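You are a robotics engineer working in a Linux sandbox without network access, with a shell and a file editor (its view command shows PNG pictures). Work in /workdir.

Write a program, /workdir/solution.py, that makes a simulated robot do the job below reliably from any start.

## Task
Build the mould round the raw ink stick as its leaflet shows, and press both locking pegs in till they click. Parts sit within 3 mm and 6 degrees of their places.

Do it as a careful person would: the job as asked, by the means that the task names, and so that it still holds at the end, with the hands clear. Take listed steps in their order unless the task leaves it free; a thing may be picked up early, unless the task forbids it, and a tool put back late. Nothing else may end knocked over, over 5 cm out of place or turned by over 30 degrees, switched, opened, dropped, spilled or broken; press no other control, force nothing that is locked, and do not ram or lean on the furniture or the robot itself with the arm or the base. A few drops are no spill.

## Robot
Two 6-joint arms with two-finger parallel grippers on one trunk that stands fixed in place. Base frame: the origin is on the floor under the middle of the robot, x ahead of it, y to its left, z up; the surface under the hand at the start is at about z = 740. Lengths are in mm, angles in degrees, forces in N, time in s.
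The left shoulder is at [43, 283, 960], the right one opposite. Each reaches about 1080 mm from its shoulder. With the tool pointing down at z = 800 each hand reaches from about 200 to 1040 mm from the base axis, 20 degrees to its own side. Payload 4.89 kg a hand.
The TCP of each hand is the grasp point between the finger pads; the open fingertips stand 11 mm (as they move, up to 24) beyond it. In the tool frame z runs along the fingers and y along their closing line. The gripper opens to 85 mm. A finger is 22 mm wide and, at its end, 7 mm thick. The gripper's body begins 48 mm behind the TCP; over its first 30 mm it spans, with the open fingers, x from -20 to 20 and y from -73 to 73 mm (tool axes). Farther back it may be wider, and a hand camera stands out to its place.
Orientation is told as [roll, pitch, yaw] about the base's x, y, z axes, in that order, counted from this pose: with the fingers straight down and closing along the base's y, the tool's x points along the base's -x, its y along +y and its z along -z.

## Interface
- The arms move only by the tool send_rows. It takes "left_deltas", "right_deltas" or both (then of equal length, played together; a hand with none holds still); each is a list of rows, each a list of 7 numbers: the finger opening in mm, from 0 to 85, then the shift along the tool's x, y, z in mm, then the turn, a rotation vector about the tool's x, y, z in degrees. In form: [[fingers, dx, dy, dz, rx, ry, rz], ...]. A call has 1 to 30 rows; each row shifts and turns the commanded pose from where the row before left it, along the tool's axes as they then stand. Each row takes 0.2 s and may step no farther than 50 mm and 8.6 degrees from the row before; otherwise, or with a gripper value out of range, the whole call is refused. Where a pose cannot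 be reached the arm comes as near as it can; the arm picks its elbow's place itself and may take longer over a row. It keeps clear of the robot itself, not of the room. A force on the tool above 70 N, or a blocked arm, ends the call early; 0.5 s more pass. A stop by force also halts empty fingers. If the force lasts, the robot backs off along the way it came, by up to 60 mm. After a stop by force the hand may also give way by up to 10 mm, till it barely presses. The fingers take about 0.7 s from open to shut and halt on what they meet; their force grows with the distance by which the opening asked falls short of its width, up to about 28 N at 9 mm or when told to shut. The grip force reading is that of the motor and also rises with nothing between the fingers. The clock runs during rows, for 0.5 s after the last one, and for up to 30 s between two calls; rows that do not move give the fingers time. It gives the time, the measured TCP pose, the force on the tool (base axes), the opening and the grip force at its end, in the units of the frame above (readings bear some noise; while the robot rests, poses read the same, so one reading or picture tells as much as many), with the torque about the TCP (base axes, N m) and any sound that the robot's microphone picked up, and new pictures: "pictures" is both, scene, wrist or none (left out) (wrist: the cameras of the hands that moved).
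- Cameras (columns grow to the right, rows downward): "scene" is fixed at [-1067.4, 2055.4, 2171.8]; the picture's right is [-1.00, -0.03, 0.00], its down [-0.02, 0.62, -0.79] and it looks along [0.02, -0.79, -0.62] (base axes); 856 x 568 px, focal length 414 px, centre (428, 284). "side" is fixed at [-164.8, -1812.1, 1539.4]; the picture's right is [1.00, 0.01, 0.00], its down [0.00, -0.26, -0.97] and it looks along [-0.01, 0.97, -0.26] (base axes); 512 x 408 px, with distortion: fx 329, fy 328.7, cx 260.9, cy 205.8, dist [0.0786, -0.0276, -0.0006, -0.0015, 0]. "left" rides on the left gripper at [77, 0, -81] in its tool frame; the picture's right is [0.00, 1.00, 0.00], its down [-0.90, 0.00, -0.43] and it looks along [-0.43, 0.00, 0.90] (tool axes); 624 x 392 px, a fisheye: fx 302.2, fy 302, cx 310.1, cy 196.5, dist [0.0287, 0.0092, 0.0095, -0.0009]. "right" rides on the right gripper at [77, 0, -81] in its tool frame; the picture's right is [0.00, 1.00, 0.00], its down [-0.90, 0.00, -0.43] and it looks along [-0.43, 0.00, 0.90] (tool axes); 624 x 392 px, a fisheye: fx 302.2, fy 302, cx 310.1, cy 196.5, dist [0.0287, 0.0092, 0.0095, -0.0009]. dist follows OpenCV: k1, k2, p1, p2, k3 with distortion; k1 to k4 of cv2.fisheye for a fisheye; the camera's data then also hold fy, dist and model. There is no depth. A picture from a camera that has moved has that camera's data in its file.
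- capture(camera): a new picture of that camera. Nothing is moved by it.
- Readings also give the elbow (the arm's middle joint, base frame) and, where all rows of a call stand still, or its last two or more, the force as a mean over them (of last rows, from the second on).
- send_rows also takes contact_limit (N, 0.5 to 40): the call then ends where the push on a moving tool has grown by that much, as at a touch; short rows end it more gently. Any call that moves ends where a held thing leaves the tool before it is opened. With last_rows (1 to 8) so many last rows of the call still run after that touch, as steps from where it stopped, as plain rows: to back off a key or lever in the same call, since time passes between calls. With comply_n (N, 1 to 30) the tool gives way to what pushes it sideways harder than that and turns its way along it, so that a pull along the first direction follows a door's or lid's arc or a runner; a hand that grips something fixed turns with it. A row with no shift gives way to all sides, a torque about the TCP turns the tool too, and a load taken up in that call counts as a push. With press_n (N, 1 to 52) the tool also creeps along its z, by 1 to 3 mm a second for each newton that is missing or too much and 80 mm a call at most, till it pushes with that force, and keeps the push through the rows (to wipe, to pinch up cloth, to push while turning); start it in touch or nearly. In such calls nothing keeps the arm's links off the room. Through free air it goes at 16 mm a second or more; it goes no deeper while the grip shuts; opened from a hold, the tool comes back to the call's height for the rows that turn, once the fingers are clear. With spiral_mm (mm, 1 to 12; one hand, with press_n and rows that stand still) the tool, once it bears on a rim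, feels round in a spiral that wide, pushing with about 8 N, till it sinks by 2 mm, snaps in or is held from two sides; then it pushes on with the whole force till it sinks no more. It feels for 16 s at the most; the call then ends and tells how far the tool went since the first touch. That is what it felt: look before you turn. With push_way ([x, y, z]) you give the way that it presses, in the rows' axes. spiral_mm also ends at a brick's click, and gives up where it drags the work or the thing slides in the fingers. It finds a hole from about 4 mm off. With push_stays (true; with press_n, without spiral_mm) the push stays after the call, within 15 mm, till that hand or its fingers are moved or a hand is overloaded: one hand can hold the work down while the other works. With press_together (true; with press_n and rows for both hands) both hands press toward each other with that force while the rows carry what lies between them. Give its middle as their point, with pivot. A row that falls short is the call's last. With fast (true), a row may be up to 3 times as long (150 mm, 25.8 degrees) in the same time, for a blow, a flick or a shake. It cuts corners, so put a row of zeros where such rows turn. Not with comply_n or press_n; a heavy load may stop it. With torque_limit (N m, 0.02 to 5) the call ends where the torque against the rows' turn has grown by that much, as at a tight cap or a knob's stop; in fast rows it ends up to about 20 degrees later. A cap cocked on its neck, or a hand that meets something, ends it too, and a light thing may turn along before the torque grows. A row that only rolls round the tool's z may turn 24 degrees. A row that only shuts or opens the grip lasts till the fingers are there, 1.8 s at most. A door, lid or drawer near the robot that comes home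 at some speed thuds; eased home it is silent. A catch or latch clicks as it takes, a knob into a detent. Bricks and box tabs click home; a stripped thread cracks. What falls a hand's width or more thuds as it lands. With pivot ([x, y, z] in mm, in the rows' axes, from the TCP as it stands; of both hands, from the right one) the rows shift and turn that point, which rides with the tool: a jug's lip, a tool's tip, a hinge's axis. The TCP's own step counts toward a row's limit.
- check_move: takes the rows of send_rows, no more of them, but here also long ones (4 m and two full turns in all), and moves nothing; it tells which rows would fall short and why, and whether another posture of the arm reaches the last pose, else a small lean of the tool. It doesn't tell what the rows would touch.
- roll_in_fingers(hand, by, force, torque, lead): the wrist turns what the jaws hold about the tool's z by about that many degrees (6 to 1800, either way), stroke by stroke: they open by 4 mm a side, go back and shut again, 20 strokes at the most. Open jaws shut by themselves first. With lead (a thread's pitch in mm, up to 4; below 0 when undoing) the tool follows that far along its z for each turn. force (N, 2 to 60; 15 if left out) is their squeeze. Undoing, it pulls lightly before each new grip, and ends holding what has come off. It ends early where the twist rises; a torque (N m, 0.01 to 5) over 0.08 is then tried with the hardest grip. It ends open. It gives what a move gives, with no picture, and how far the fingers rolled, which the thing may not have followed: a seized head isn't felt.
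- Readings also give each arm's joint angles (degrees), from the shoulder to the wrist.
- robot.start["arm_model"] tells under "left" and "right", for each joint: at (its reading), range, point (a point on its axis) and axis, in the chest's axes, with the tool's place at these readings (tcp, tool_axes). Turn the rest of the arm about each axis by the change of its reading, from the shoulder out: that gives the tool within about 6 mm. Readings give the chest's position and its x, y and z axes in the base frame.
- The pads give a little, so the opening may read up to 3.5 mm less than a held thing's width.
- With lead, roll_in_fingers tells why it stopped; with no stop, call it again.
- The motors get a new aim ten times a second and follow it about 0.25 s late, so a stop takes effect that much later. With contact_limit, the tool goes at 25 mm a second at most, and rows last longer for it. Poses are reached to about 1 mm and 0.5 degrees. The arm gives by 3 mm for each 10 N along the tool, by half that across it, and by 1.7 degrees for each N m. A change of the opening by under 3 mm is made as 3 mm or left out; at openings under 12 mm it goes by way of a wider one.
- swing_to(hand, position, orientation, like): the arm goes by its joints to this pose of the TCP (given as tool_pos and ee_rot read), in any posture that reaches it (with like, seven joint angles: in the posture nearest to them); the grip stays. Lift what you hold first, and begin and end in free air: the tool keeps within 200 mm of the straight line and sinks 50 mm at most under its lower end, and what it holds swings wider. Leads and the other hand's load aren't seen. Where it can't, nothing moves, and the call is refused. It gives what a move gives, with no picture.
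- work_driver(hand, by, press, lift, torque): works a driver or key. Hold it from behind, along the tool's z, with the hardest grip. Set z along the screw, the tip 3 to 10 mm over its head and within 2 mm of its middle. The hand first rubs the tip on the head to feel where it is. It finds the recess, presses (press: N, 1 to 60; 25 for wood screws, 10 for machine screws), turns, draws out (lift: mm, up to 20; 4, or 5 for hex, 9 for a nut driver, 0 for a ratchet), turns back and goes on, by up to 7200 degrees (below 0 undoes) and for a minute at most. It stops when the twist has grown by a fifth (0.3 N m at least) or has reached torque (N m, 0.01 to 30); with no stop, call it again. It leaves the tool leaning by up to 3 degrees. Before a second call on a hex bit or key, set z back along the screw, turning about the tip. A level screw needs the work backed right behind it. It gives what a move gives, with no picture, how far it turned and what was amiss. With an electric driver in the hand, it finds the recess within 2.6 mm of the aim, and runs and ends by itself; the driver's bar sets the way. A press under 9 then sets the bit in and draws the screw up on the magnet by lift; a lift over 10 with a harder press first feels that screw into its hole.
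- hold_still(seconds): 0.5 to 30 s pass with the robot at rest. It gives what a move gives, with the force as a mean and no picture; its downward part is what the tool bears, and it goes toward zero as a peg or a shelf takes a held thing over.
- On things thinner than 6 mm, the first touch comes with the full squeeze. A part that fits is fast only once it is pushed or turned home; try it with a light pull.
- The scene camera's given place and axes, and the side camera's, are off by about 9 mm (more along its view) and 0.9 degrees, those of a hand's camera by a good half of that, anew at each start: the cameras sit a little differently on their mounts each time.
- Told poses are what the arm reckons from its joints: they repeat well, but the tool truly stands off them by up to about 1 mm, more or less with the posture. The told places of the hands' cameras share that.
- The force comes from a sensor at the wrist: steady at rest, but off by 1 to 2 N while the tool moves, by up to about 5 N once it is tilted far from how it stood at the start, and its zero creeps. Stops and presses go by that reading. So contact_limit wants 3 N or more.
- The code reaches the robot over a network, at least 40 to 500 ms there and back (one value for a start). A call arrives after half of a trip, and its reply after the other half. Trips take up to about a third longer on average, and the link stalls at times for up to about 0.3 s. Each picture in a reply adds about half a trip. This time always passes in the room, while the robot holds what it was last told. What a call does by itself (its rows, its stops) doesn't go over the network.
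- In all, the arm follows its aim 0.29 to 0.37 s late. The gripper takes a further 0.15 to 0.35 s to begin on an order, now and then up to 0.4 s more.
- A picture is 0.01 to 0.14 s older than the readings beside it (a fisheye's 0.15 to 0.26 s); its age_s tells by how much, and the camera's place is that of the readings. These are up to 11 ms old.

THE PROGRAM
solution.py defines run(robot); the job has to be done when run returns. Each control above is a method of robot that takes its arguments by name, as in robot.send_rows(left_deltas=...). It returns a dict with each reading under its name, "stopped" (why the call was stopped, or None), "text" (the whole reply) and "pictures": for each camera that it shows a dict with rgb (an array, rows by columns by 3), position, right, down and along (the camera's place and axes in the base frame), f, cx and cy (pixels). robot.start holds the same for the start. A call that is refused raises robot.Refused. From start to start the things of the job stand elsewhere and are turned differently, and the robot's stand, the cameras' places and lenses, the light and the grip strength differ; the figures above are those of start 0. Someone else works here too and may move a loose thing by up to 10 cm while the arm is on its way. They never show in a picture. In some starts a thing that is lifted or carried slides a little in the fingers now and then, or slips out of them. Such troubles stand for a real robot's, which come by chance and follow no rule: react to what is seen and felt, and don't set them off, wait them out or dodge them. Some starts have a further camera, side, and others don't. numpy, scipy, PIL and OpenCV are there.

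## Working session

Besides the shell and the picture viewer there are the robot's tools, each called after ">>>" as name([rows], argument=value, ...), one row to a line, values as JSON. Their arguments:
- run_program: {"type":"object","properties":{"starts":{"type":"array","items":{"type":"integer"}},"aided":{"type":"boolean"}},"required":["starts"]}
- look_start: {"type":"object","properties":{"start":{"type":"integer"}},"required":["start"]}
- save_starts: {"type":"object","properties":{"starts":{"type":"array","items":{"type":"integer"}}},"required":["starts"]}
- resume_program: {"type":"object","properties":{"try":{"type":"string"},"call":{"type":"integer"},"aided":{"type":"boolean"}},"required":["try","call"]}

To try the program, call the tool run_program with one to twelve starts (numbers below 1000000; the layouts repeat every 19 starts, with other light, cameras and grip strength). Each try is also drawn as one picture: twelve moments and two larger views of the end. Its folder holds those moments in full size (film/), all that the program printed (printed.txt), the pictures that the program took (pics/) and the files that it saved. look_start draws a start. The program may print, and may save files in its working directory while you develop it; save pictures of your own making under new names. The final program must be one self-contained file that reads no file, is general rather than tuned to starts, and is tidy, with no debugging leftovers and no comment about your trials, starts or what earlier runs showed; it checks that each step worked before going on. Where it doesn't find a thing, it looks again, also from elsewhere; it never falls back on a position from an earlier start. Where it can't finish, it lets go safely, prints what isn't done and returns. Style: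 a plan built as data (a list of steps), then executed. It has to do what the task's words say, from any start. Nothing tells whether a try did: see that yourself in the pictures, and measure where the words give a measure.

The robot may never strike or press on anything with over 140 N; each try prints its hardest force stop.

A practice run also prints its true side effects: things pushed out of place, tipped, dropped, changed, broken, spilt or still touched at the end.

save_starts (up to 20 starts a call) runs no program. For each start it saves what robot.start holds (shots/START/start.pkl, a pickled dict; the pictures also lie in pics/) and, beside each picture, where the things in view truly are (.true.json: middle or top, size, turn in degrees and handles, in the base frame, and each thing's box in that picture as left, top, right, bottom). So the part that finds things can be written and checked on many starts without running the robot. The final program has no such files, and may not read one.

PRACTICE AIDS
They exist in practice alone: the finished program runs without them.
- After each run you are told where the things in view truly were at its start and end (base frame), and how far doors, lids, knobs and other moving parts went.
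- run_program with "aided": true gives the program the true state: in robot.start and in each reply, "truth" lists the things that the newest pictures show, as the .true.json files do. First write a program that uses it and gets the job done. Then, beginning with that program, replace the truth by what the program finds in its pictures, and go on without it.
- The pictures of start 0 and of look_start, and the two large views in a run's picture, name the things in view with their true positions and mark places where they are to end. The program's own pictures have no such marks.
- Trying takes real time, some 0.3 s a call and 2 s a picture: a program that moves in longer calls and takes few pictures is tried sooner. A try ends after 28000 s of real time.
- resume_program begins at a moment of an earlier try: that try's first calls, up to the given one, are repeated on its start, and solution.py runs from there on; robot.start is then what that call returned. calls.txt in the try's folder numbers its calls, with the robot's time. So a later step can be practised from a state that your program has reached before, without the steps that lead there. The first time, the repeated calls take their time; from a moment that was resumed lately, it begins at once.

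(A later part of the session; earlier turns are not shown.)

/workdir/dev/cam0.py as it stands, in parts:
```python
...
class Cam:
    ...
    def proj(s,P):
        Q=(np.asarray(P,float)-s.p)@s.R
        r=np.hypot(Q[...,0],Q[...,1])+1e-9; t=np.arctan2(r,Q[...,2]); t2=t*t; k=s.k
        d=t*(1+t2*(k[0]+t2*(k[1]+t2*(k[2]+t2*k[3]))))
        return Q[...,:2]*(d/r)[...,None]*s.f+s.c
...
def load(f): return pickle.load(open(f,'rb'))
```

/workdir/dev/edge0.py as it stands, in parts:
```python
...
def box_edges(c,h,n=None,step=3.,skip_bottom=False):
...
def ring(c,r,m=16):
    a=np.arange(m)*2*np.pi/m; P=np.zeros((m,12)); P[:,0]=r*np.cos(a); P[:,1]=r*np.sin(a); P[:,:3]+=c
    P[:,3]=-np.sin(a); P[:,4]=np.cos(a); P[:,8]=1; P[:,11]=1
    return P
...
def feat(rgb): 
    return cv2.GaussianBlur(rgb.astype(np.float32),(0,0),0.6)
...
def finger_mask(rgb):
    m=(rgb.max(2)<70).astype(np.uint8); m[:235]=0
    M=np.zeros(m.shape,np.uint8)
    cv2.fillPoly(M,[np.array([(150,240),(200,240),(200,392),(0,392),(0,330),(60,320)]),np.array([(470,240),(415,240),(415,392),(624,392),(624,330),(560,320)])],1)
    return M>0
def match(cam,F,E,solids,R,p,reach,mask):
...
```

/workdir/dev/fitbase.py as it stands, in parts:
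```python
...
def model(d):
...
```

View /workdir/view/a.png

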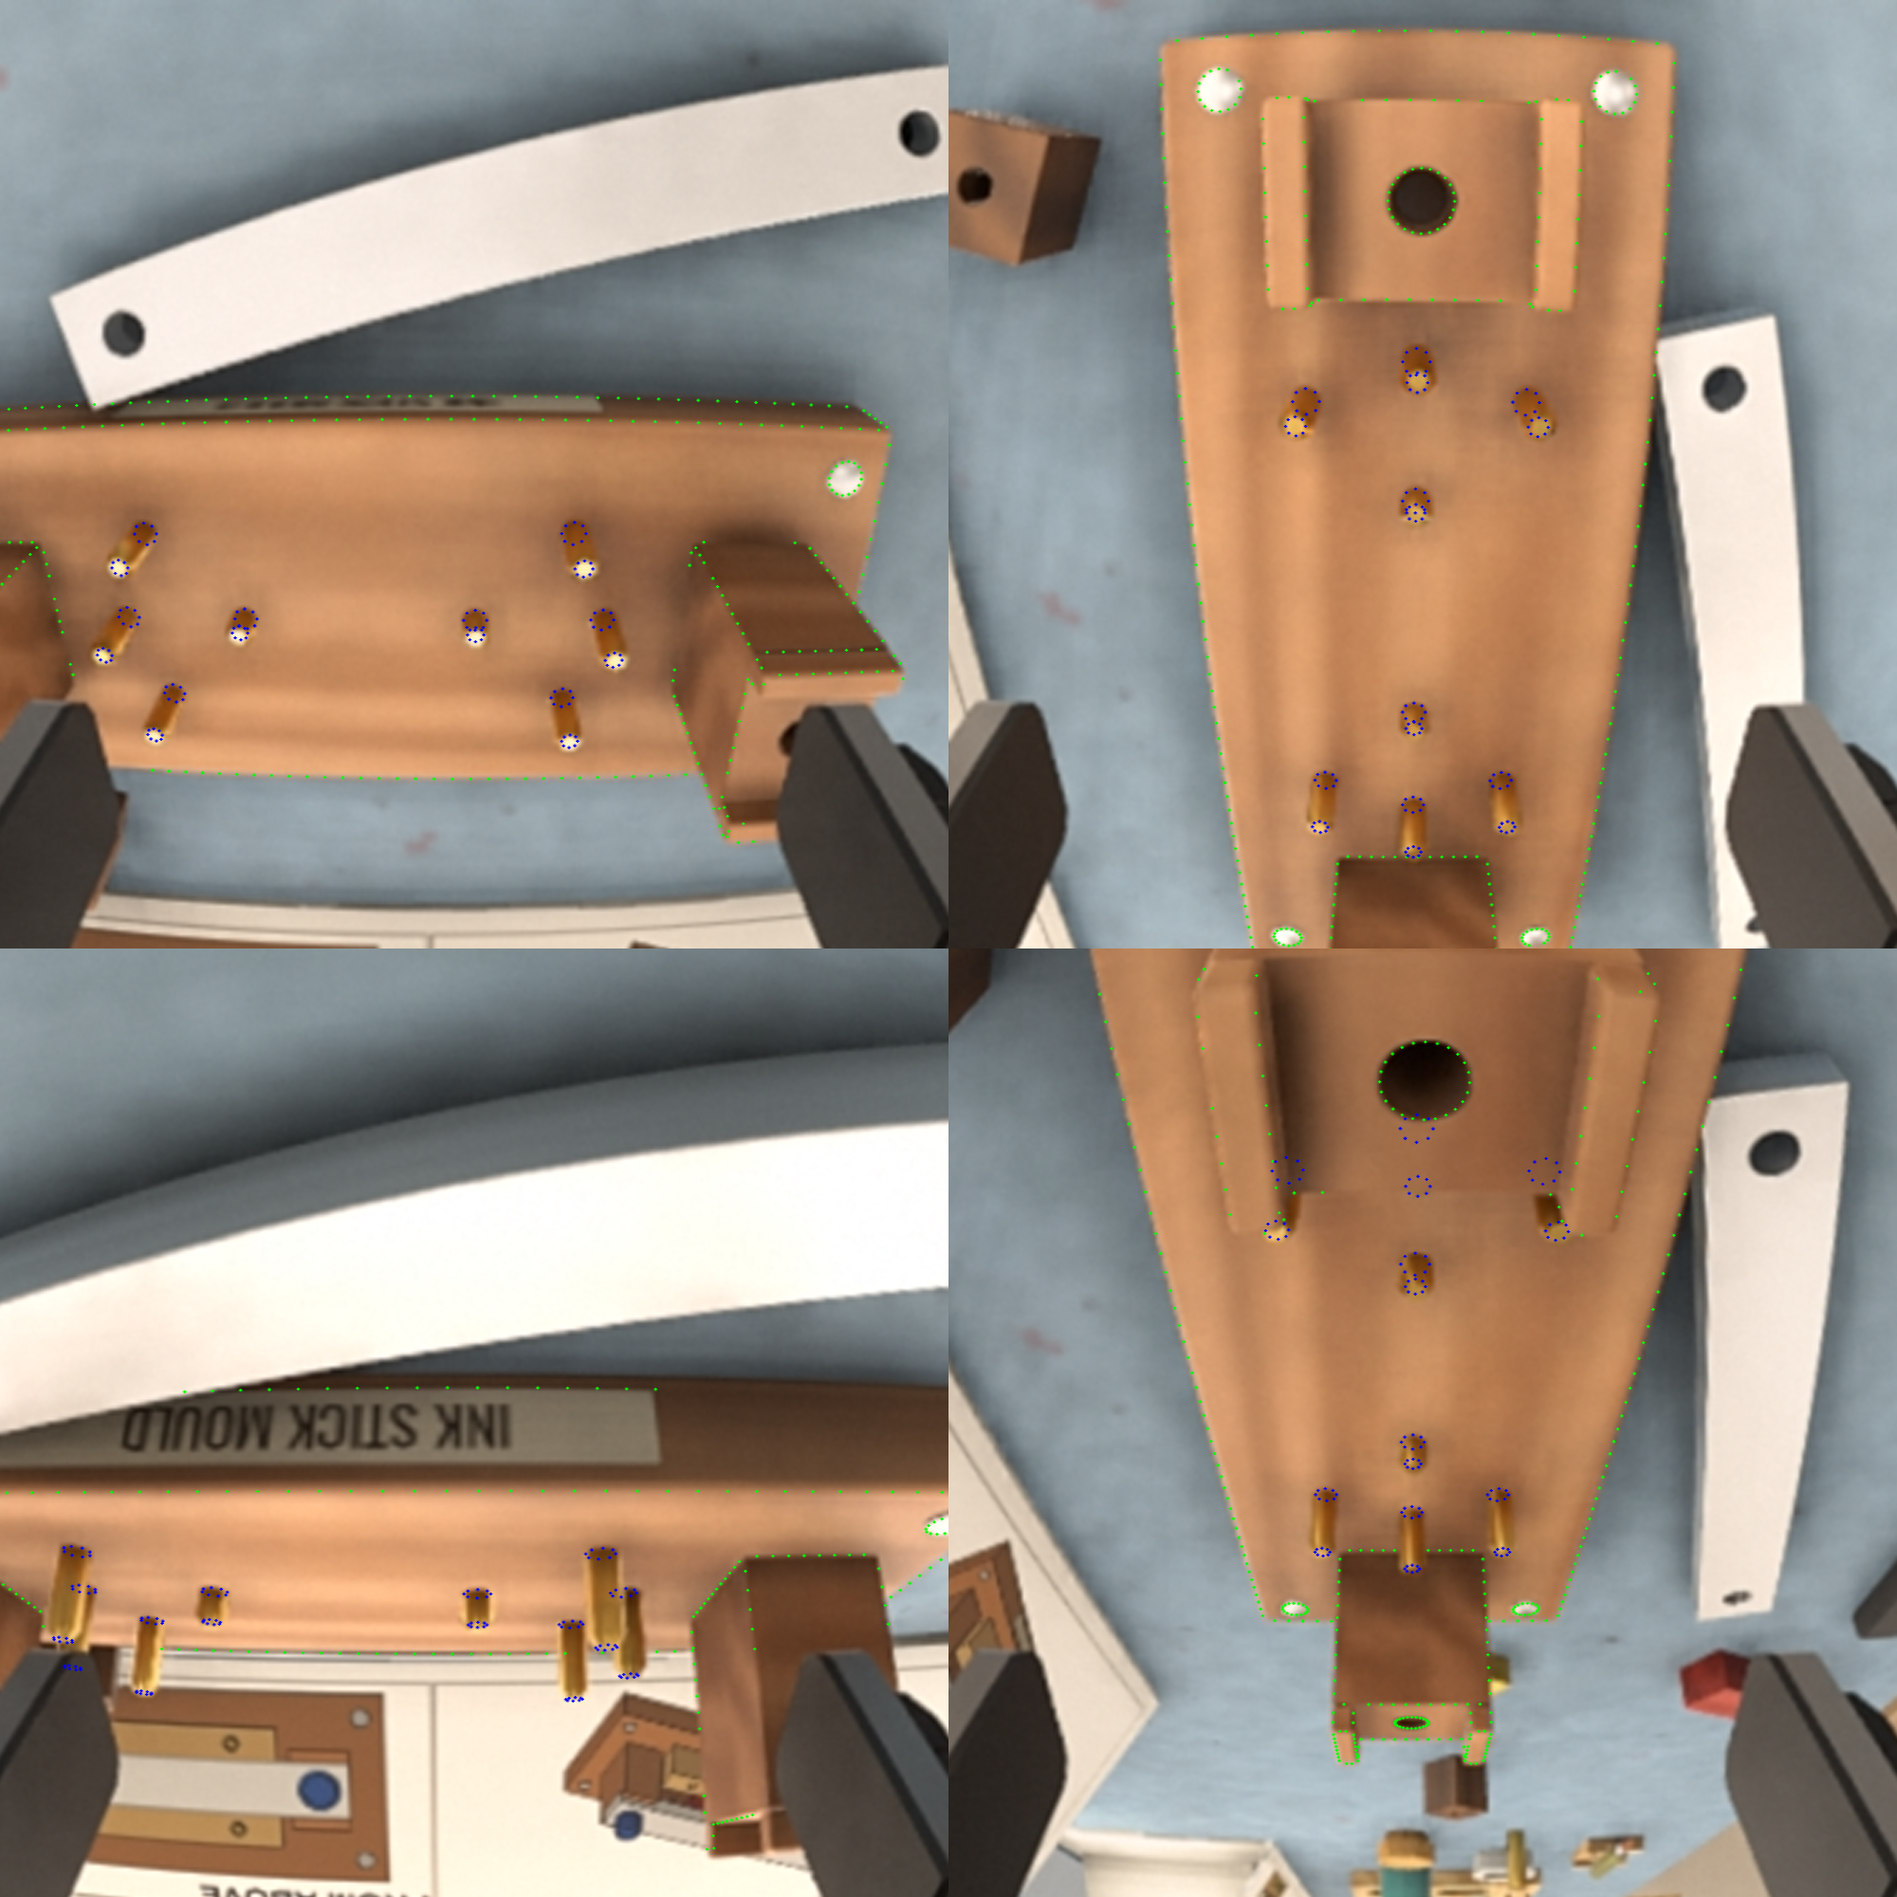

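```bash
cd /workdir
cat > dev/lib1.py <<'E'
import numpy as np, cv2, pickle
from scipy.spatial.transform import Rotation as Rot
R0=np.diag([-1.,1.,-1.])
def rot(rpy): return Rot.from_euler('xyz',rpy,degrees=True).as_matrix()@R0
class Arm:
    def __init__(s,robot,h):
        s.r=robot; s.h=h; s.last=robot.start; s.g=85.
        s.p=np.array(s.last[h+'_tool_pos'],float); s.e=np.array(s.last[h+'_ee_rot'],float)
    def rows(s,p,e,step=40,turn=8):
        p=np.array(p,float); e=np.array(e,float)
        n=int(max(1,np.ceil(np.linalg.norm(p-s.p)/step),np.ceil(np.linalg.norm(e-s.e)/turn)))
        out=[]
        for i in range(n):
            Ra=rot(s.e+(e-s.e)*i/n); Rb=rot(s.e+(e-s.e)*(i+1)/n)
            out.append([s.g,*map(float,Ra.T@(p-s.p)/n),*map(float,Rot.from_matrix(Ra.T@Rb).as_rotvec(degrees=True))])
        s.p,s.e=p,e
        return out
    def send(s,rows,**k):
        k.setdefault('pictures','none')
        while rows:
            s.last=s.r.send_rows(**{s.h+'_deltas':rows[:30]},**k); rows=rows[30:]
            if s.last['stopped']: print('STOP',s.last['stopped'][:60]); break
        return s.last
    def show(s,t=''):
        h=s.h;print(t,h,np.round(s.p,1),np.round(s.e,1),'err',np.round(np.array(s.last[h+'_tool_pos'])-s.p,2),np.round(np.array(s.last[h+'_ee_rot'])-s.e,2),'F',s.last[h+'_wrist_force'],'t',s.last['time'])
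    def move(s,p,e,step=40,still=3,**k):
        s.send(s.rows(p,e,step)+[[s.g,0,0,0,0,0,0]]*still,**k); s.show('move')
    def grip(s,g):
        s.g=g; s.send([[g,0,0,0,0,0,0]]*3)
        print('grip',g,s.last[s.h+'_opening'],s.last[s.h+'_grasp_force'])
    def snap(s,name):
        r=s.r.capture(camera=s.h); pic=r['pictures'][s.h]
        pickle.dump((pic,r.get('truth'),{k:v for k,v in s.last.items() if k!='pictures'}),open(f'{name}.pkl','wb'))
        cv2.imwrite(f'{name}.png',pic['rgb'][:,:,::-1])
        return pic
E
cat dev/lib1.py - > solution.py <<'E'
def run(robot):
    L,R=Arm(robot,'left'),Arm(robot,'right')
    R.move([500,-450,1060],[0,0,0])
    rng=np.random.default_rng(0)
    for i in range(8):
        p=np.array([747,50,880.])+rng.uniform(-20,20,3); e=[0,0,90+rng.uniform(-3,3)]
        L.move(p,e); 
        L.move(p-[0,0,20],e,step=10)
        L.move(p-[0,0,30],e,step=2)
    k=0
    for yaw,p in ((90,[747,50,850]),(90,[780,80,870]),(90,[720,30,860]),(0,[745,50,880]),(-90,[750,70,850]),(-90,[780,80,870]),(-90,[720,30,860])):
        L.move(p,[0,0,yaw],still=5); L.snap(f'cal{k:02d}'); k+=1
    def views(A,name,c,yaws,z=800):
        A.move([c[0],c[1],900],[0,0,yaws[0]])
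        for i,y in enumerate(yaws):
            d=np.array([np.cos(np.radians(y)),np.sin(np.radians(y))])*(45 if i%2 else 15)
            A.move([c[0]+d[0],c[1]+d[1],z+20*(i%2)],[0,0,y]); A.snap(f'{name}{i}')
        A.move([c[0],c[1],900],[0,0,0])
    views(L,'die',(740,258),[56,20,-34,-70])
    views(L,'end',(722,367),[48,20,-42,-70])
    views(L,'red',(596,257),[59,20,-31,-70])
    views(L,'ink',(569,162),[92,45,2,-45])
    views(L,'yoke',(663,83),[105,60,-30,-75],850)
    views(L,'peg',(554,-26),[117,72,27,-18,-63],790)
    L.move([500,450,1000],[0,0,0])
    views(R,'cheek',(720,-196),[91,45,1,-45],820)
    views(R,'holder',(617,-148),[90,45,0,-45],820)
    k=0
    R.move([747,50,900],[0,0,0])
    for yaw,p in ((90,[747,50,850]),(90,[780,80,870]),(90,[720,30,860]),(0,[745,50,880]),(-90,[750,70,850]),(-90,[780,80,870]),(-90,[720,30,860])):
        R.move(p,[0,0,yaw],still=5); R.snap(f'calr{k:02d}'); k+=1
E
```

```text
(no output)
```

>>> run_program(starts=[0], aided=true)

```text
start 0: the program ran to its end; ended at 227 s after 137 calls; force stops 0; side effects: none; picture: runs/005_start0/film.png
truly, at the start (base frame, mm): carved die middle [740.0, 258.0, 746.0], turned -124.0 degrees; end block middle [722.0, 367.0, 754.0], turned -42.0 degrees; side cheek middle [720.0, -196.0, 754.0], turned -179.0 degrees; end block middle [825.0, -39.0, 754.0], turned -19.0 degrees; side cheek middle [762.0, -116.0, 754.0], turned 157.0 degrees; raw ink stick middle [569.0, 162.0, 746.0], turned 92.0 degrees; red pressing block middle [596.0, 257.0, 749.0], turned -31.0 degrees; mould yoke middle [663.0, 83.0, 746.0], turned 105.0 degrees; blue locking peg middle [593.0, -236.0, 749.0], turned -179.0 degrees; blue locking peg middle [554.0, -26.0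, 749.0], turned 117.0 degrees; peg holder middle [617.0, -148.0, 756.0], turned -90.0 degrees; mould leaflet middle [954.0, 64.0, 873.0], turned -89.0 degrees; brass brush cap middle [670.0, 535.0, 761.0], turned -90.0 degrees
truly, at the end (base frame, mm): carved die middle [740.0, 258.0, 746.0], turned -124.0 degrees; end block middle [722.0, 367.0, 754.0], turned -42.0 degrees; side cheek middle [720.0, -196.0, 754.0], turned -179.0 degrees; end block middle [825.0, -39.0, 754.0], turned -19.0 degrees; side cheek middle [762.0, -116.0, 754.0], turned 157.0 degrees; raw ink stick middle [569.0, 162.0, 746.0], turned 92.0 degrees; red pressing block middle [596.0, 257.0, 749.0], turned -31.0 degrees; mould yoke middle [663.0, 83.0, 746.0], turned 105.0 degrees; blue locking peg middle [593.0, -236.0, 749.0], turned -179.0 degrees; blue locking peg middle [554.0, -26.0, 749.0], turned 117.0 degrees; peg holder middle [617.0, -148.0, 756.0], turned -90.0 degrees; mould leaflet middle [954.0, 64.0, 873.0], turned -89.0 degrees; pocket brush middle [589.0, 585.0, 752.0], turned 0.0 degrees; brush rest middle [590.0, 600.0, 746.0], turned -90.0 degrees; white mixing dish middle [670.0, 612.0, 749.0], turned -90.0 degrees; cork stopper middle [747.0, 537.0, 751.0], turned -90.0 degrees
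90. ] [  0.   0. -63.] err [-0.01 -0.33 -0.5 ] [ 0.  -0.1  0. ] F [0.5, 0.6, -0.4] t 165.3
move left [554. -26. 900.] [0. 0. 0.] err [-0.2  0.1 -0.9] [ 0.1 -0.2  0. ] F [0.0, 0.6, -0.5] t 168.3
move left [ 500.  450. 1000.] [0. 0. 0.] err [-0.8 -0.5 -0.3] [ 0.1 -0.2  0. ] F [0.4, 0.6, -0.5] t 172.2
move right [ 720. -196.  900.] [ 0.  0. 91.] err [-0.1  0.1  0.8] [-0.1 -0.3 -0.1] F [0.2, -0.5, 0.3] t 175.8
move right [ 719.7 -181.   820. ] [ 0.  0. 91.] err [-0.34 -0.1   0.5 ] [-0.1 -0.3 -0.1] F [0.5, -0.4, 0.7] t 177.7
move right [ 751.8 -164.2  840. ] [ 0.  0. 45.] err [ 0.48 -0.52 -0.2 ] [-0.1 -0.1  0.1] F [-0.5, -0.2, -0.5] t 180.3
move right [ 735.  -195.7  820. ] [0. 0. 1.] err [0.2  0.64 0.4 ] [ 0.  -0.1 -0.2] F [0.1, 0.0, 0.2] t 182.9
move right [ 751.8 -227.8  840. ] [  0.   0. -45.] err [-0.12 -0.18  0.1 ] [ 0.  -0.1 -0.1] F [0.4, 0.0, -0.3] t 185.4
move right [ 720. -196.  900.] [0. 0. 0.] err [ 0.6 -0.1  0.2] [ 0.1 -0.2 -0.1] F [0.6, 0.0, -0.4] t 188.0
move right [ 617. -148.  900.] [ 0.  0. 90.] err [ 0.  -0.2  0.6] [-0.2  0.  -0.1] F [0.4, -0.3, 0.2] t 191.7
move right [ 617. -133.  820.] [ 0.  0. 90.] err [-0.1  0.6  0.6] [-0.2  0.  -0.1] F [0.4, -0.3, 0.2] t 193.5
move right [ 648.8 -116.2  840. ] [ 0.  0. 45.] err [-0.12 -0.32  0.2 ] [-0.1  0.1  0.1] F [-0.2, -0.1, -0.3] t 196.1
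move right [ 632. -148.  820.] [0. 0. 0.] err [ 0.  -0.1  0.2] [0.  0.1 0. ] F [0.4, 0.0, -0.2] t 198.7
move right [ 648.8 -179.8  840. ] [  0.   0. -45.] err [ 0.58 -0.38  0.1 ] [0.1 0.1 0. ] F [0.3, 0.5, -0.2] t 201.2
move right [ 617. -148.  900.] [0. 0. 0.] err [ 0.4 -0.3  0.3] [ 0.2  0.2 -0.1] F [0.2, -0.3, 0.0] t 203.8
move right [747.  50. 900.] [0. 0. 0.] err [ 0.6 -0.3  0.4] [ 0.2  0.2 -0.1] F [-0.5, 0.0, -0.1] t 206.3
move right [747.  50. 850.] [ 0.  0. 90.] err [ 0.7 -0.3 -0.5] [-0.1 -0.1 -0.2] F [0.3, 0.1, 0.2] t 210.3
move right [780.  80. 870.] [ 0.  0. 90.] err [ 1.  -0.6  0.1] [-0.1 -0.1 -0.2] F [-0.1, -0.6, -0.1] t 212.5
move right [720.  30. 860.] [ 0.  0. 90.] err [ 0.4 -0.3 -0.4] [-0.1 -0.1 -0.2] F [0.4, -0.1, 0.6] t 214.7
move right [745.  50. 880.] [0. 0. 0.] err [0.8 0.2 0.1] [0.2 0.  0. ] F [0.3, -0.3, -0.2] t 218.8
move right [750.  70. 850.] [  0.   0. -90.] err [ 0.7 -0.6  0.5] [ 0.2  0.  -0.1] F [-0.2, -0.6, 0.3] t 223.0
move right [780.  80. 870.] [  0.   0. -90.] err [ 0.  -0.1  0.2] [ 0.2  0.  -0.1] F [0.1, 0.0, -0.2] t 225.0
move right [720.  30. 860.] [  0.   0. -90.] err [ 0.4 -0.3  0.1] [ 0.2  0.  -0.1] F [0.6, 0.1, 0.5] t 227.2
```

```bash
cd /workdir; cut -c1-130 runs/005_start0/printed.txt | head -26 | sed 's/move left//; s/F \[.*//'; python3 - <<'E'
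import sys; sys.path.insert(0,'dev')
from cam0 import *
D='runs/005_start0/'
def crop(n,c,w=120,s=4,cal=np.array([1.49,3.93,15.65,-.46,-.09,-.08])):
    pic=load(D+n+'.pkl')[0]; u=Cam(pic,cal).proj(c)
    return cv2.resize(cv2.getRectSubPix(pic['rgb'][:,:,::-1].copy(),(w,w),tuple(map(float,u))),(480,480),interpolation=cv2.INTER_CUBIC)
ims=[crop('die1',[740,258,752],200),crop('die3',[740,258,752],200),crop('end0',[722,367,754]),crop('end3',[722,367,754]),
crop('red1',[596,257,752],220),crop('ink1',[569,162,752],220),crop('peg0',[554,-26,749]),crop('peg2',[554,-26,749]),
crop('cheek1',[720,-196,760],300),crop('holder0',[617,-148,760],300),crop('peg4',[554,-26,749]),crop('peg1',[554,-26,749])]
cv2.imwrite('view/a.png',np.vstack([np.hstack(ims[i*4:i*4+4]) for i in range(3)]))
E
```

```text
move right [ 500. -450. 1060.] [0. 0. 0.] err [-0.1  0.6  0.5] [0. 0. 0.] 
 [752.5  40.8 861.6] [ 0.   0.  87.1] err [-0.38  0.11  0.26] [ 0.2 -0.1 -0.1] 
 [752.5  40.8 841.6] [ 0.   0.  87.1] err [-0.18  0.01  0.06] [ 0.2 -0.1 -0.1] 
 [752.5  40.8 831.6] [ 0.   0.  87.1] err [0.12 0.11 0.66] [ 0.2 -0.1 -0.1] 
 [759.5  66.5 884.3] [ 0.   0.  91.4] err [-0.03 -0.21 -0.07] [-0.1  -0.1  -0.08] 
 [759.5  66.5 864.3] [ 0.   0.  91.4] err [ 0.07 -0.31  0.43] [-0.1  -0.1  -0.08] 
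 [759.5  66.5 854.3] [ 0.   0.  91.4] err [-0.13 -0.21  0.63] [-0.1  -0.1  -0.08] 
 [748.7  67.4 892.6] [ 0.  0. 87.] err [-0.14  0.5   0.07] [ 0.    0.   -0.22] 
 [748.7  67.4 872.6] [ 0.  0. 87.] err [0.16 0.3  0.07] [ 0.    0.   -0.22] 
 [748.7  67.4 862.6] [ 0.  0. 87.] err [0.26 0.3  0.27] [ 0.    0.   -0.22] 
 [761.3  31.3 889.2] [ 0.   0.  88.1] err [ 0.   -0.04  0.61] [0.   0.   0.05] 
 [761.3  31.3 869.2] [ 0.   0.  88.1] err [ 0.1  -0.04  0.71] [0.   0.   0.05] 
 [761.3  31.3 859.2] [ 0.   0.  88.1] err [-0.2  -0.14  0.41] [0.   0.   0.05] 
 [761.5  51.7 872. ] [ 0.   0.  89.5] err [-0.33  0.34  0.41] [-0.1   0.    0.16] 
 [761.5  51.7 852. ] [ 0.   0.  89.5] err [-0.13  0.14  0.21] [-0.1   0.    0.16] 
 [761.5  51.7 842. ] [ 0.   0.  89.5] err [-0.03  0.44  0.31] [-0.1   0.    0.16] 
 [728.1  35.  886.8] [ 0.   0.  90.9] err [-0.23  0.13  0.08] [-0.2   0.1   0.02] 
 [728.1  35.  866.8] [ 0.   0.  90.9] err [-0.23  0.13  0.58] [-0.2   0.1   0.02] 
 [728.1  35.  856.8] [ 0.   0.  90.9] err [-0.03 -0.27  0.48] [-0.2   0.1   0.02] 
 [751.6  45.3 899.9] [ 0.   0.  92.9] err [-0.42 -0.05  0.11] [-0.1   0.1   0.21] 
 [751.6  45.3 879.9] [ 0.   0.  92.9] err [-0.22  0.15 -0.39] [-0.1   0.1   0.11] 
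 [751.6  45.3 869.9] [ 0.   0.  92.9] err [-0.02 -0.15  0.11] [-0.1   0.1   0.11] 
 [754.4  56.  887.5] [ 0.   0.  89.3] err [-0.02 -0.02  0.26] [-0.1   0.1   0.17] 
 [754.4  56.  867.5] [ 0.   0.  89.3] err [-0.02 -0.12  0.16] [-0.1   0.1   0.17] 
 [754.4  56.  857.5] [ 0.   0.  89.3] err [-0.02 -0.12  0.16] [-0.1   0.1   0.17] 
 [747.  50. 850.] [ 0.  0. 90.] err [0.  0.4 0.5] [-0.1  0.1  0.1] 
```

View /workdir/view/a.png

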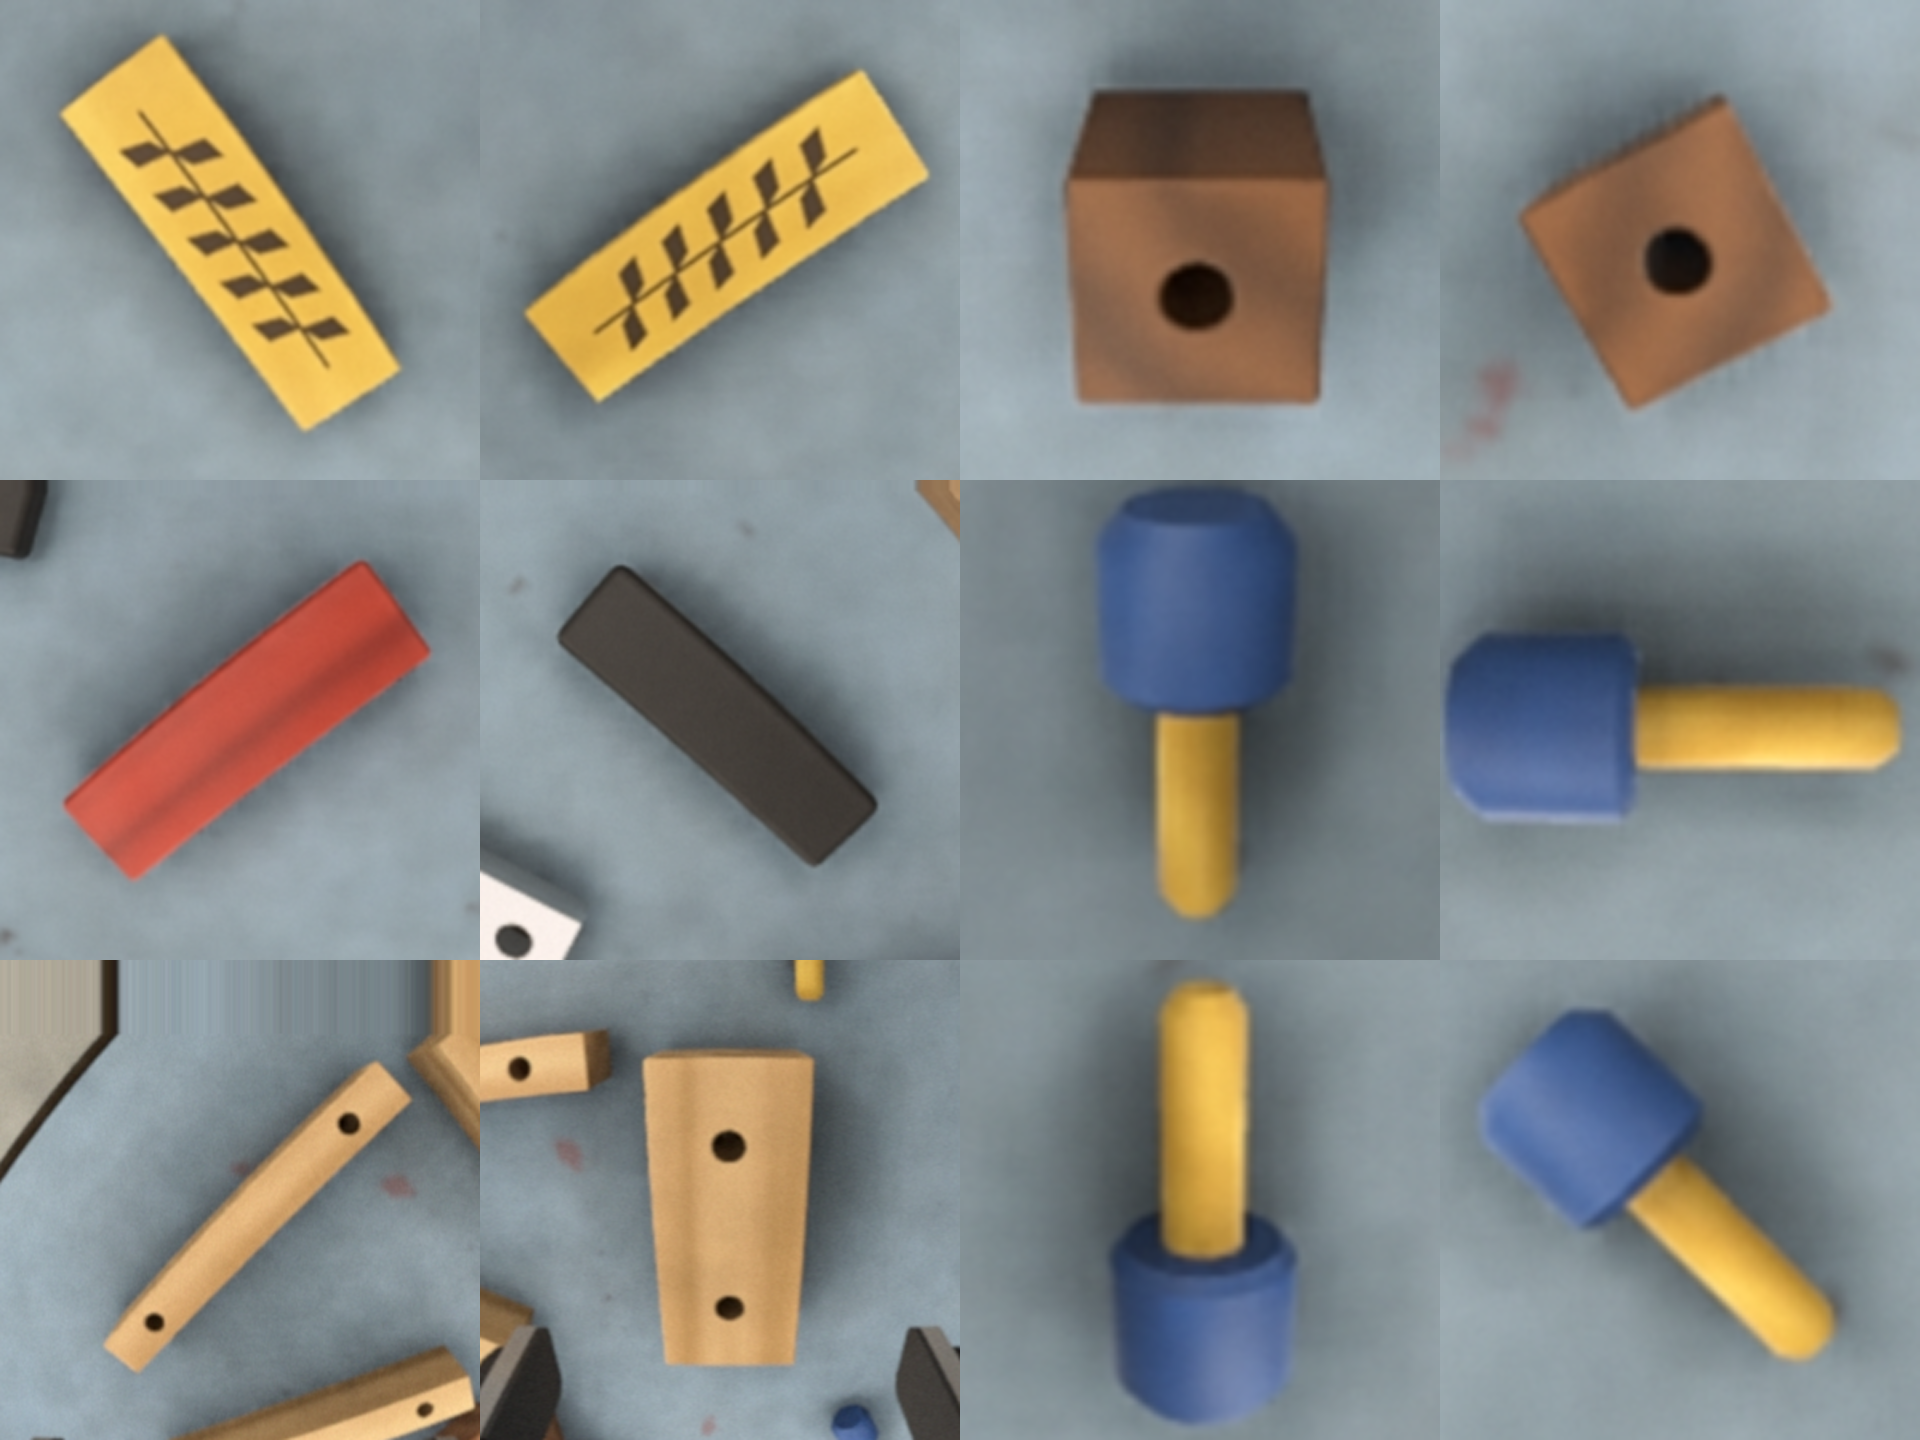

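```bash
cd /workdir; cat > dev/fit2.py <<'E'
import sys; sys.path.insert(0,'dev')
from edge0 import *
np.set_printoptions(suppress=True,linewidth=200)
D='runs/005_start0/'
M=finger_mask(np.zeros((392,624,3),np.uint8))
def fit(files,model,dims,c0,pose,freecal=False,fixz=False,reaches=(5,4,3,2,1.5,1.5),we=2,fscale=False):
    keys=list(dims); nd=len(keys)
    pics=[load(f)[0] for f in files]; F=[feat(p['rgb']) for p in pics]
    x=np.r_[c0,pose,list(dims.values()),0,np.zeros(3*len(pics))]; x0=x.copy()
    def unpack(x): return x[:6],Rot.from_euler('xyz',x[9:12],degrees=True).as_matrix(),x[6:9],x[12:12+nd],x[13+nd:].reshape(-1,3)
    def cam(i,x):
        c=Cam(pics[i],x[:6]); c.f=c.f*(1+x[12+nd]/100); return c
    mk=lambda d: model(type('o',(),dict(zip(keys,d))))
    for reach in reaches:
        c,R,p,d,e=unpack(x); E,S=mk(d)
        ms=[match(cam(i,x),F[i],E,S,R,p+e[i],reach,M) for i in range(len(pics))]
        def res(x):
            c,R,p,d,e=unpack(x); E,S=mk(d); r=[]
            for i,(idx,uv,n,g) in enumerate(ms):
                r.append(((cam(i,x).proj(E[idx,:3]@R.T+p+e[i])-uv)*n).sum(1)*np.minimum(1,g/30))
            return np.r_[np.concatenate(r),e.ravel()*we,(c-c0)*(0 if freecal else 1e3),x[12+nd]*(0 if fscale else 1e3),(x[9:11]-x0[9:11])*(0 if freecal else 100),(d-x0[12:12+nd])*.05]
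        s=least_squares(res,x,loss='soft_l1',f_scale=0.3,max_nfev=15); x=s.x
    c,R,p,d,e=unpack(x)
    print(len(s.fun),np.median(abs(s.fun)).round(3),'cal',c.round(2),'pose',x[6:12].round(2),'f%',x[12+nd].round(2)); print('   ',dict(zip(keys,d.round(2).tolist()))); print('   ',e.round(2).tolist())
    return x
def base(g):
    E=[box_edges(np.array([0,0,-10]),np.array([g.L,g.W,10]),n=(50,20,5),skip_bottom=True)]
    S=[(np.array([0,0,-10]),np.array([g.L,g.W,10]))]
    for s in(-1,1):
        c,h=np.array([s*83,0,g.pz/2]),np.array([g.pl,g.pw,g.pz/2]); S.append((c,h)); e=box_edges(c,h,n=(8,12,12)); E.append(e)
        for t in(-1,1):
            c,h=np.array([s*83,t*(g.lw+g.pw)/2,(g.pz+g.lz)/2]),np.array([g.pl,(g.pw-g.lw)/2,(g.lz-g.pz)/2]); S.append((c,h)); E.append(box_edges(c,h,n=(8,2,2),skip_bottom=True))
            E.append(ring([s*g.sx,t*g.sy,g.sz],g.sr)); E.append(ring([s*g.cx,t*g.cy,g.cz],g.tr,10))
        E.append(ring([s*83,0,g.pz],g.hr,24)); E.append(ring([s*g.dx,0,g.dz],g.tr,10)); E.append(ring([s*g.ex,0,g.cz],g.tr,10))
    return np.vstack(E),S
if __name__=='__main__':
    dims=dict(L=111.8,W=44.7,pl=12.8,pw=18.7,pz=43,lw=13.8,lz=50,hr=4.2,sx=102,sy=34,sr=3.8,sz=1,cx=45,cy=20.5,cz=16,tr=1.7,dx=25,dz=6,ex=52.5)
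    c0=np.array([1.49,3.93,15.65,-.46,-.09,-.08])
    x=fit([f'runs/004_start0/cal{k:02d}.pkl' for k in range(21)],base,dims,c0,[747.3,50.2,759.4,0,0,90],True,fscale=True,reaches=(2,1.5,1.5))
    x=fit([D+f'cal{k:02d}.pkl' for k in range(7)],base,dims,c0,[747.3,50.2,759.4,0,0,90],True,reaches=(2,1.5,1.5))
    xr=fit([D+f'calr{k:02d}.pkl' for k in range(7)],base,dims,np.zeros(6),[747.3,50.2,759.4,0,0,90],True,reaches=(14,12,10,8,6,4,3,2,1.5,1.5))
    cr=xr[:6]
    def part(holes):
        def m(g):
            h=np.array([g.l,g.w,g.h])/2; c=np.array([0,0,-g.h/2]); E=[box_edges(c,h,n=(20,8,5))]
            if holes==1: E.append(ring([0,0,0],g.r,24))
            if holes==2: E+=[ring([s*g.a,0,0],g.r,24) for s in(-1,1)]
            return np.vstack(E),[(c,h)]
        return m
    for n,hs,dims,pose,c in (('die',0,dict(l=80,w=24,h=12),[740,258,752,0,0,-124],c0),('end',1,dict(l=24,w=24,h=28,r=3),[722,367,768,0,0,-42],c0),('red',0,dict(l=80,w=24,h=18),[596,257,758,0,0,-31],c0),('ink',0,dict(l=77,w=22,h=12),[569,162,752,0,0,92],c0),
      ('yoke',2,dict(l=192,w=26,h=12,a=83,r=4.5),[663,83,752,0,0,105],c0),('cheek',2,dict(l=130,w=16,h=28,a=45,r=3),[720,-196,768,0,0,-179],cr),('holder',2,dict(l=100,w=44,h=32,a=25,r=4.5),[617,-148,772,0,0,-90],cr)):
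        print(n); fit([D+f'{n}{k}.pkl' for k in range(4)],part(hs),dims,c,pose)
E
time python3 dev/fit2.py
```

```text
9010 0.19 cal [ 1.56  3.83 15.96 -0.48 -0.11 -0.04] pose [747.23  50.27 759.53  -0.01  -0.01  89.9 ] f% 0.09
    {'L': 111.46, 'W': 44.54, 'pl': 12.81, 'pw': 18.63, 'pz': 42.85, 'lw': 13.83, 'lz': 49.7, 'hr': 4.19, 'sx': 101.94, 'sy': 33.92, 'sr': 3.79, 'sz': 0.93, 'cx': 45.02, 'cy': 20.71, 'cz': 16.3, 'tr': 1.67, 'dx': 25.01, 'dz': 7.1, 'ex': 52.83}
    [[0.03, -0.12, -0.1], [-0.23, 0.2, -0.14], [-0.26, 0.0, -0.32], [-0.05, -0.34, 0.29], [0.06, 0.24, -0.26], [0.05, -0.0, -0.02], [0.01, -0.12, -0.02], [-0.03, 0.05, 0.23], [-0.09, -0.17, -0.1], [-0.23, 0.37, -0.15], [0.06, -0.05, 0.04], [0.04, 0.0, 0.0], [0.12, -0.03, 0.17], [-0.02, -0.03, 0.03], [0.04, 0.27, 0.19], [1.01, 0.27, 0.03], [-0.05, -0.18, -0.02], [0.04, 0.11, 0.09], [-0.19, -0.26, 0.25], [0.09, -0.23, 0.04], [0.1, 0.27, -0.31]]
3098 0.187 cal [  1.44  22.73 -22.78  -0.39  -0.07  -0.14] pose [747.25  50.35 802.31  -0.01  -0.01  90.  ] f% 0.0
    {'L': 111.78, 'W': 44.69, 'pl': 12.83, 'pw': 18.65, 'pz': 43.27, 'lw': 13.85, 'lz': 50.08, 'hr': 4.19, 'sx': 102.05, 'sy': 33.95, 'sr': 3.73, 'sz': 1.09, 'cx': 44.98, 'cy': 20.67, 'cz': 16.73, 'tr': 1.65, 'dx': 25.02, 'dz': 7.54, 'ex': 52.83}
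    [[-0.33, 0.11, -0.23], [0.09, -0.12, -0.01], [0.06, 0.02, 0.1], [-0.01, -0.02, -0.12], [-0.07, 0.03, -0.1], [0.01, 0.03, 0.17], [0.07, -0.06, 0.17]]
3093 0.208 cal [ 0.78 -2.59  8.56 -0.47 -0.48  0.19] pose [746.21  50.03 755.14  -0.06  -0.03  89.93] f% 0.0
    {'L': 111.69, 'W': 44.66, 'pl': 12.84, 'pw': 18.67, 'pz': 43.01, 'lw': 13.78, 'lz': 49.81, 'hr': 4.04, 'sx': 101.92, 'sy': 33.94, 'sr': 3.79, 'sz': 0.96, 'cx': 45.16, 'cy': 18.87, 'cz': 16.21, 'tr': -0.0, 'dx': 25.82, 'dz': 2.44, 'ex': 54.72}
    [[-0.07, 0.04, -0.19], [-0.0, -0.22, 0.26], [0.09, 0.08, -0.12], [0.0, 0.02, 0.06], [0.05, 0.0, 0.13], [-0.01, 0.13, -0.08], [-0.05, -0.16, 0.0]]
die
256 0.115 cal [ 1.49  3.93 15.65 -0.46 -0.09 -0.08] pose [ 740.4   257.96  752.27   -0.      0.   -124.25] f% -0.0
    {'l': 79.64, 'w': 23.9, 'h': 11.45}
    [[0.23, 0.11, -0.44], [0.06, -0.16, 0.1], [-0.08, -0.05, -0.09], [-0.16, 0.07, 0.35]]
end
365 0.117 cal [ 1.49  3.93 15.65 -0.46 -0.09 -0.08] pose [721.96 366.8  767.71  -0.     0.   -42.18] f% -0.0
    {'l': 23.65, 'w': 23.71, 'h': 27.96, 'r': 3.44}
    [[0.01, -0.04, 0.02], [0.12, 0.03, -0.28], [-0.14, 0.01, 0.25], [0.0, -0.0, -0.01]]
red
254 0.183 cal [ 1.49  3.93 15.65 -0.46 -0.09 -0.08] pose [596.28 257.19 758.34  -0.     0.   -31.16] f% 0.0
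    {'l': 78.55, 'w': 23.0, 'h': 17.25}
    [[0.06, -0.15, -0.45], [-0.06, 0.13, 0.33], [0.13, -0.2, 0.14], [-0.12, 0.25, -0.12]]
ink
267 0.178 cal [ 1.49  3.93 15.65 -0.46 -0.09 -0.08] pose [569.27 162.61 750.89   0.     0.    92.3 ] f% -0.0
    {'l': 76.39, 'w': 20.18, 'h': 11.4}
    [[-0.48, -0.03, 0.03], [0.09, 0.04, 0.02], [0.06, -0.08, -0.48], [0.01, 0.08, 0.12]]
yoke
368 0.089 cal [ 1.49  3.93 15.65 -0.46 -0.09 -0.08] pose [663.33  83.55 751.88  -0.     0.   105.22] f% -0.0
    {'l': 191.89, 'w': 25.92, 'h': 0.38, 'a': 83.09, 'r': 4.56}
    [[0.02, -0.04, -0.24], [-0.09, 0.17, 0.1], [0.05, 0.01, 0.0], [0.01, -0.09, 0.04]]
cheek
513 0.097 cal [ 0.78 -2.59  8.56 -0.47 -0.48  0.19] pose [ 719.49 -196.3   764.01    0.     -0.   -178.65] f% -0.0
    {'l': 129.26, 'w': 15.93, 'h': 27.46, 'a': 44.83, 'r': 3.25}
    [[-0.02, -0.03, -0.01], [-0.12, 0.04, 0.09], [-0.01, -0.01, 0.05], [0.22, -0.01, -0.17]]
holder
450 0.092 cal [ 0.78 -2.59  8.56 -0.47 -0.48  0.19] pose [ 616.04 -147.99  767.83   -0.     -0.    -90.11] f% -0.0
    {'l': 99.59, 'w': 43.79, 'h': 32.2, 'a': 25.96, 'r': 4.41}
    [[-0.09, -0.05, 0.03], [-0.08, 0.08, -0.08], [0.05, -0.18, -0.03], [0.14, 0.12, 0.08]]
real	0m13.353s
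user	0m23.213s
sys	0m0.156s
```

>>> save_starts(starts=[19,20,21,22,23,24,25,26,27,28,29,30,31,32,33,34,35,36,37,38])

```text
shots/19: start.pkl, pics/000_scene.true.json, pics/000_right.true.json, pics/000_left.true.json, pics/000_side.true.json
shots/20: start.pkl, pics/000_scene.true.json, pics/000_right.true.json, pics/000_left.true.json, pics/000_side.true.json
shots/21: start.pkl, pics/000_scene.true.json, pics/000_right.true.json, pics/000_left.true.json, pics/000_side.true.json
shots/22: start.pkl, pics/000_scene.true.json, pics/000_right.true.json, pics/000_left.true.json, pics/000_side.true.json
shots/23: start.pkl, pics/000_scene.true.json, pics/000_right.true.json, pics/000_left.true.json, pics/000_side.true.json
shots/24: start.pkl, pics/000_scene.true.json, pics/000_right.true.json, pics/000_left.true.json, pics/000_side.true.json
shots/25: start.pkl, pics/000_scene.true.json, pics/000_right.true.json, pics/000_left.true.json, pics/000_side.true.json
shots/26: start.pkl, pics/000_scene.true.json, pics/000_right.true.json, pics/000_left.true.json, pics/000_side.true.json
shots/27: start.pkl, pics/000_scene.true.json, pics/000_right.true.json, pics/000_left.true.json, pics/000_side.true.json
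shots/28: start.pkl, pics/000_scene.true.json, pics/000_right.true.json, pics/000_left.true.json, pics/000_side.true.json
shots/29: start.pkl, pics/000_scene.true.json, pics/000_right.true.json, pics/000_left.true.json, pics/000_side.true.json
shots/30: start.pkl, pics/000_scene.true.json, pics/000_right.true.json, pics/000_left.true.json, pics/000_side.true.json
shots/31: start.pkl, pics/000_scene.true.json, pics/000_right.true.json, pics/000_left.true.json, pics/000_side.true.json
shots/32: start.pkl, pics/000_scene.true.json, pics/000_right.true.json, pics/000_left.true.json, pics/000_side.true.json
shots/33: start.pkl, pics/000_scene.true.json, pics/000_right.true.json, pics/000_left.true.json, pics/000_side.true.json
shots/34: start.pkl, pics/000_scene.true.json, pics/000_right.true.json, pics/000_left.true.json, pics/000_side.true.json
shots/35: start.pkl, pics/000_scene.true.json, pics/000_right.true.json, pics/000_left.true.json, pics/000_side.true.json
shots/36: start.pkl, pics/000_scene.true.json, pics/000_right.true.json, pics/000_left.true.json, pics/000_side.true.json
shots/37: start.pkl, pics/000_scene.true.json, pics/000_right.true.json, pics/000_left.true.json, pics/000_side.true.json
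shots/38: start.pkl, pics/000_scene.true.json, pics/000_right.true.json, pics/000_left.true.json, pics/000_side.true.json
```

>>> save_starts(starts=[1039,2040,3041,4042,5043,6044,7045,8046,9047,10048,11049,12050,13051,14052,15053,16054,17055,18056,19057,20058])

```text
shots/1039: start.pkl, pics/000_scene.true.json, pics/000_right.true.json, pics/000_left.true.json, pics/000_side.true.json
shots/2040: start.pkl, pics/000_scene.true.json, pics/000_right.true.json, pics/000_left.true.json, pics/000_side.true.json
shots/3041: start.pkl, pics/000_scene.true.json, pics/000_right.true.json, pics/000_left.true.json, pics/000_side.true.json
shots/4042: start.pkl, pics/000_scene.true.json, pics/000_right.true.json, pics/000_left.true.json, pics/000_side.true.json
shots/5043: start.pkl, pics/000_scene.true.json, pics/000_right.true.json, pics/000_left.true.json, pics/000_side.true.json
shots/6044: start.pkl, pics/000_scene.true.json, pics/000_right.true.json, pics/000_left.true.json, pics/000_side.true.json
shots/7045: start.pkl, pics/000_scene.true.json, pics/000_right.true.json, pics/000_left.true.json, pics/000_side.true.json
shots/8046: start.pkl, pics/000_scene.true.json, pics/000_right.true.json, pics/000_left.true.json, pics/000_side.true.json
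shots/9047: start.pkl, pics/000_scene.true.json, pics/000_right.true.json, pics/000_left.true.json, pics/000_side.true.json
shots/10048: start.pkl, pics/000_scene.true.json, pics/000_right.true.json, pics/000_left.true.json, pics/000_side.true.json
shots/11049: start.pkl, pics/000_scene.true.json, pics/000_right.true.json, pics/000_left.true.json, pics/000_side.true.json
shots/12050: start.pkl, pics/000_scene.true.json, pics/000_right.true.json, pics/000_left.true.json, pics/000_side.true.json
shots/13051: start.pkl, pics/000_scene.true.json, pics/000_right.true.json, pics/000_left.true.json, pics/000_side.true.json
shots/14052: start.pkl, pics/000_scene.true.json, pics/000_right.true.json, pics/000_left.true.json, pics/000_side.true.json
shots/15053: start.pkl, pics/000_scene.true.json, pics/000_right.true.json, pics/000_left.true.json, pics/000_side.true.json
shots/16054: start.pkl, pics/000_scene.true.json, pics/000_right.true.json, pics/000_left.true.json, pics/000_side.true.json
shots/17055: start.pkl, pics/000_scene.true.json, pics/000_right.true.json, pics/000_left.true.json, pics/000_side.true.json
shots/18056: start.pkl, pics/000_scene.true.json, pics/000_right.true.json, pics/000_left.true.json, pics/000_side.true.json
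shots/19057: start.pkl, pics/000_scene.true.json, pics/000_right.true.json, pics/000_left.true.json, pics/000_side.true.json
shots/20058: start.pkl, pics/000_scene.true.json, pics/000_right.true.json, pics/000_left.true.json, pics/000_side.true.json
```

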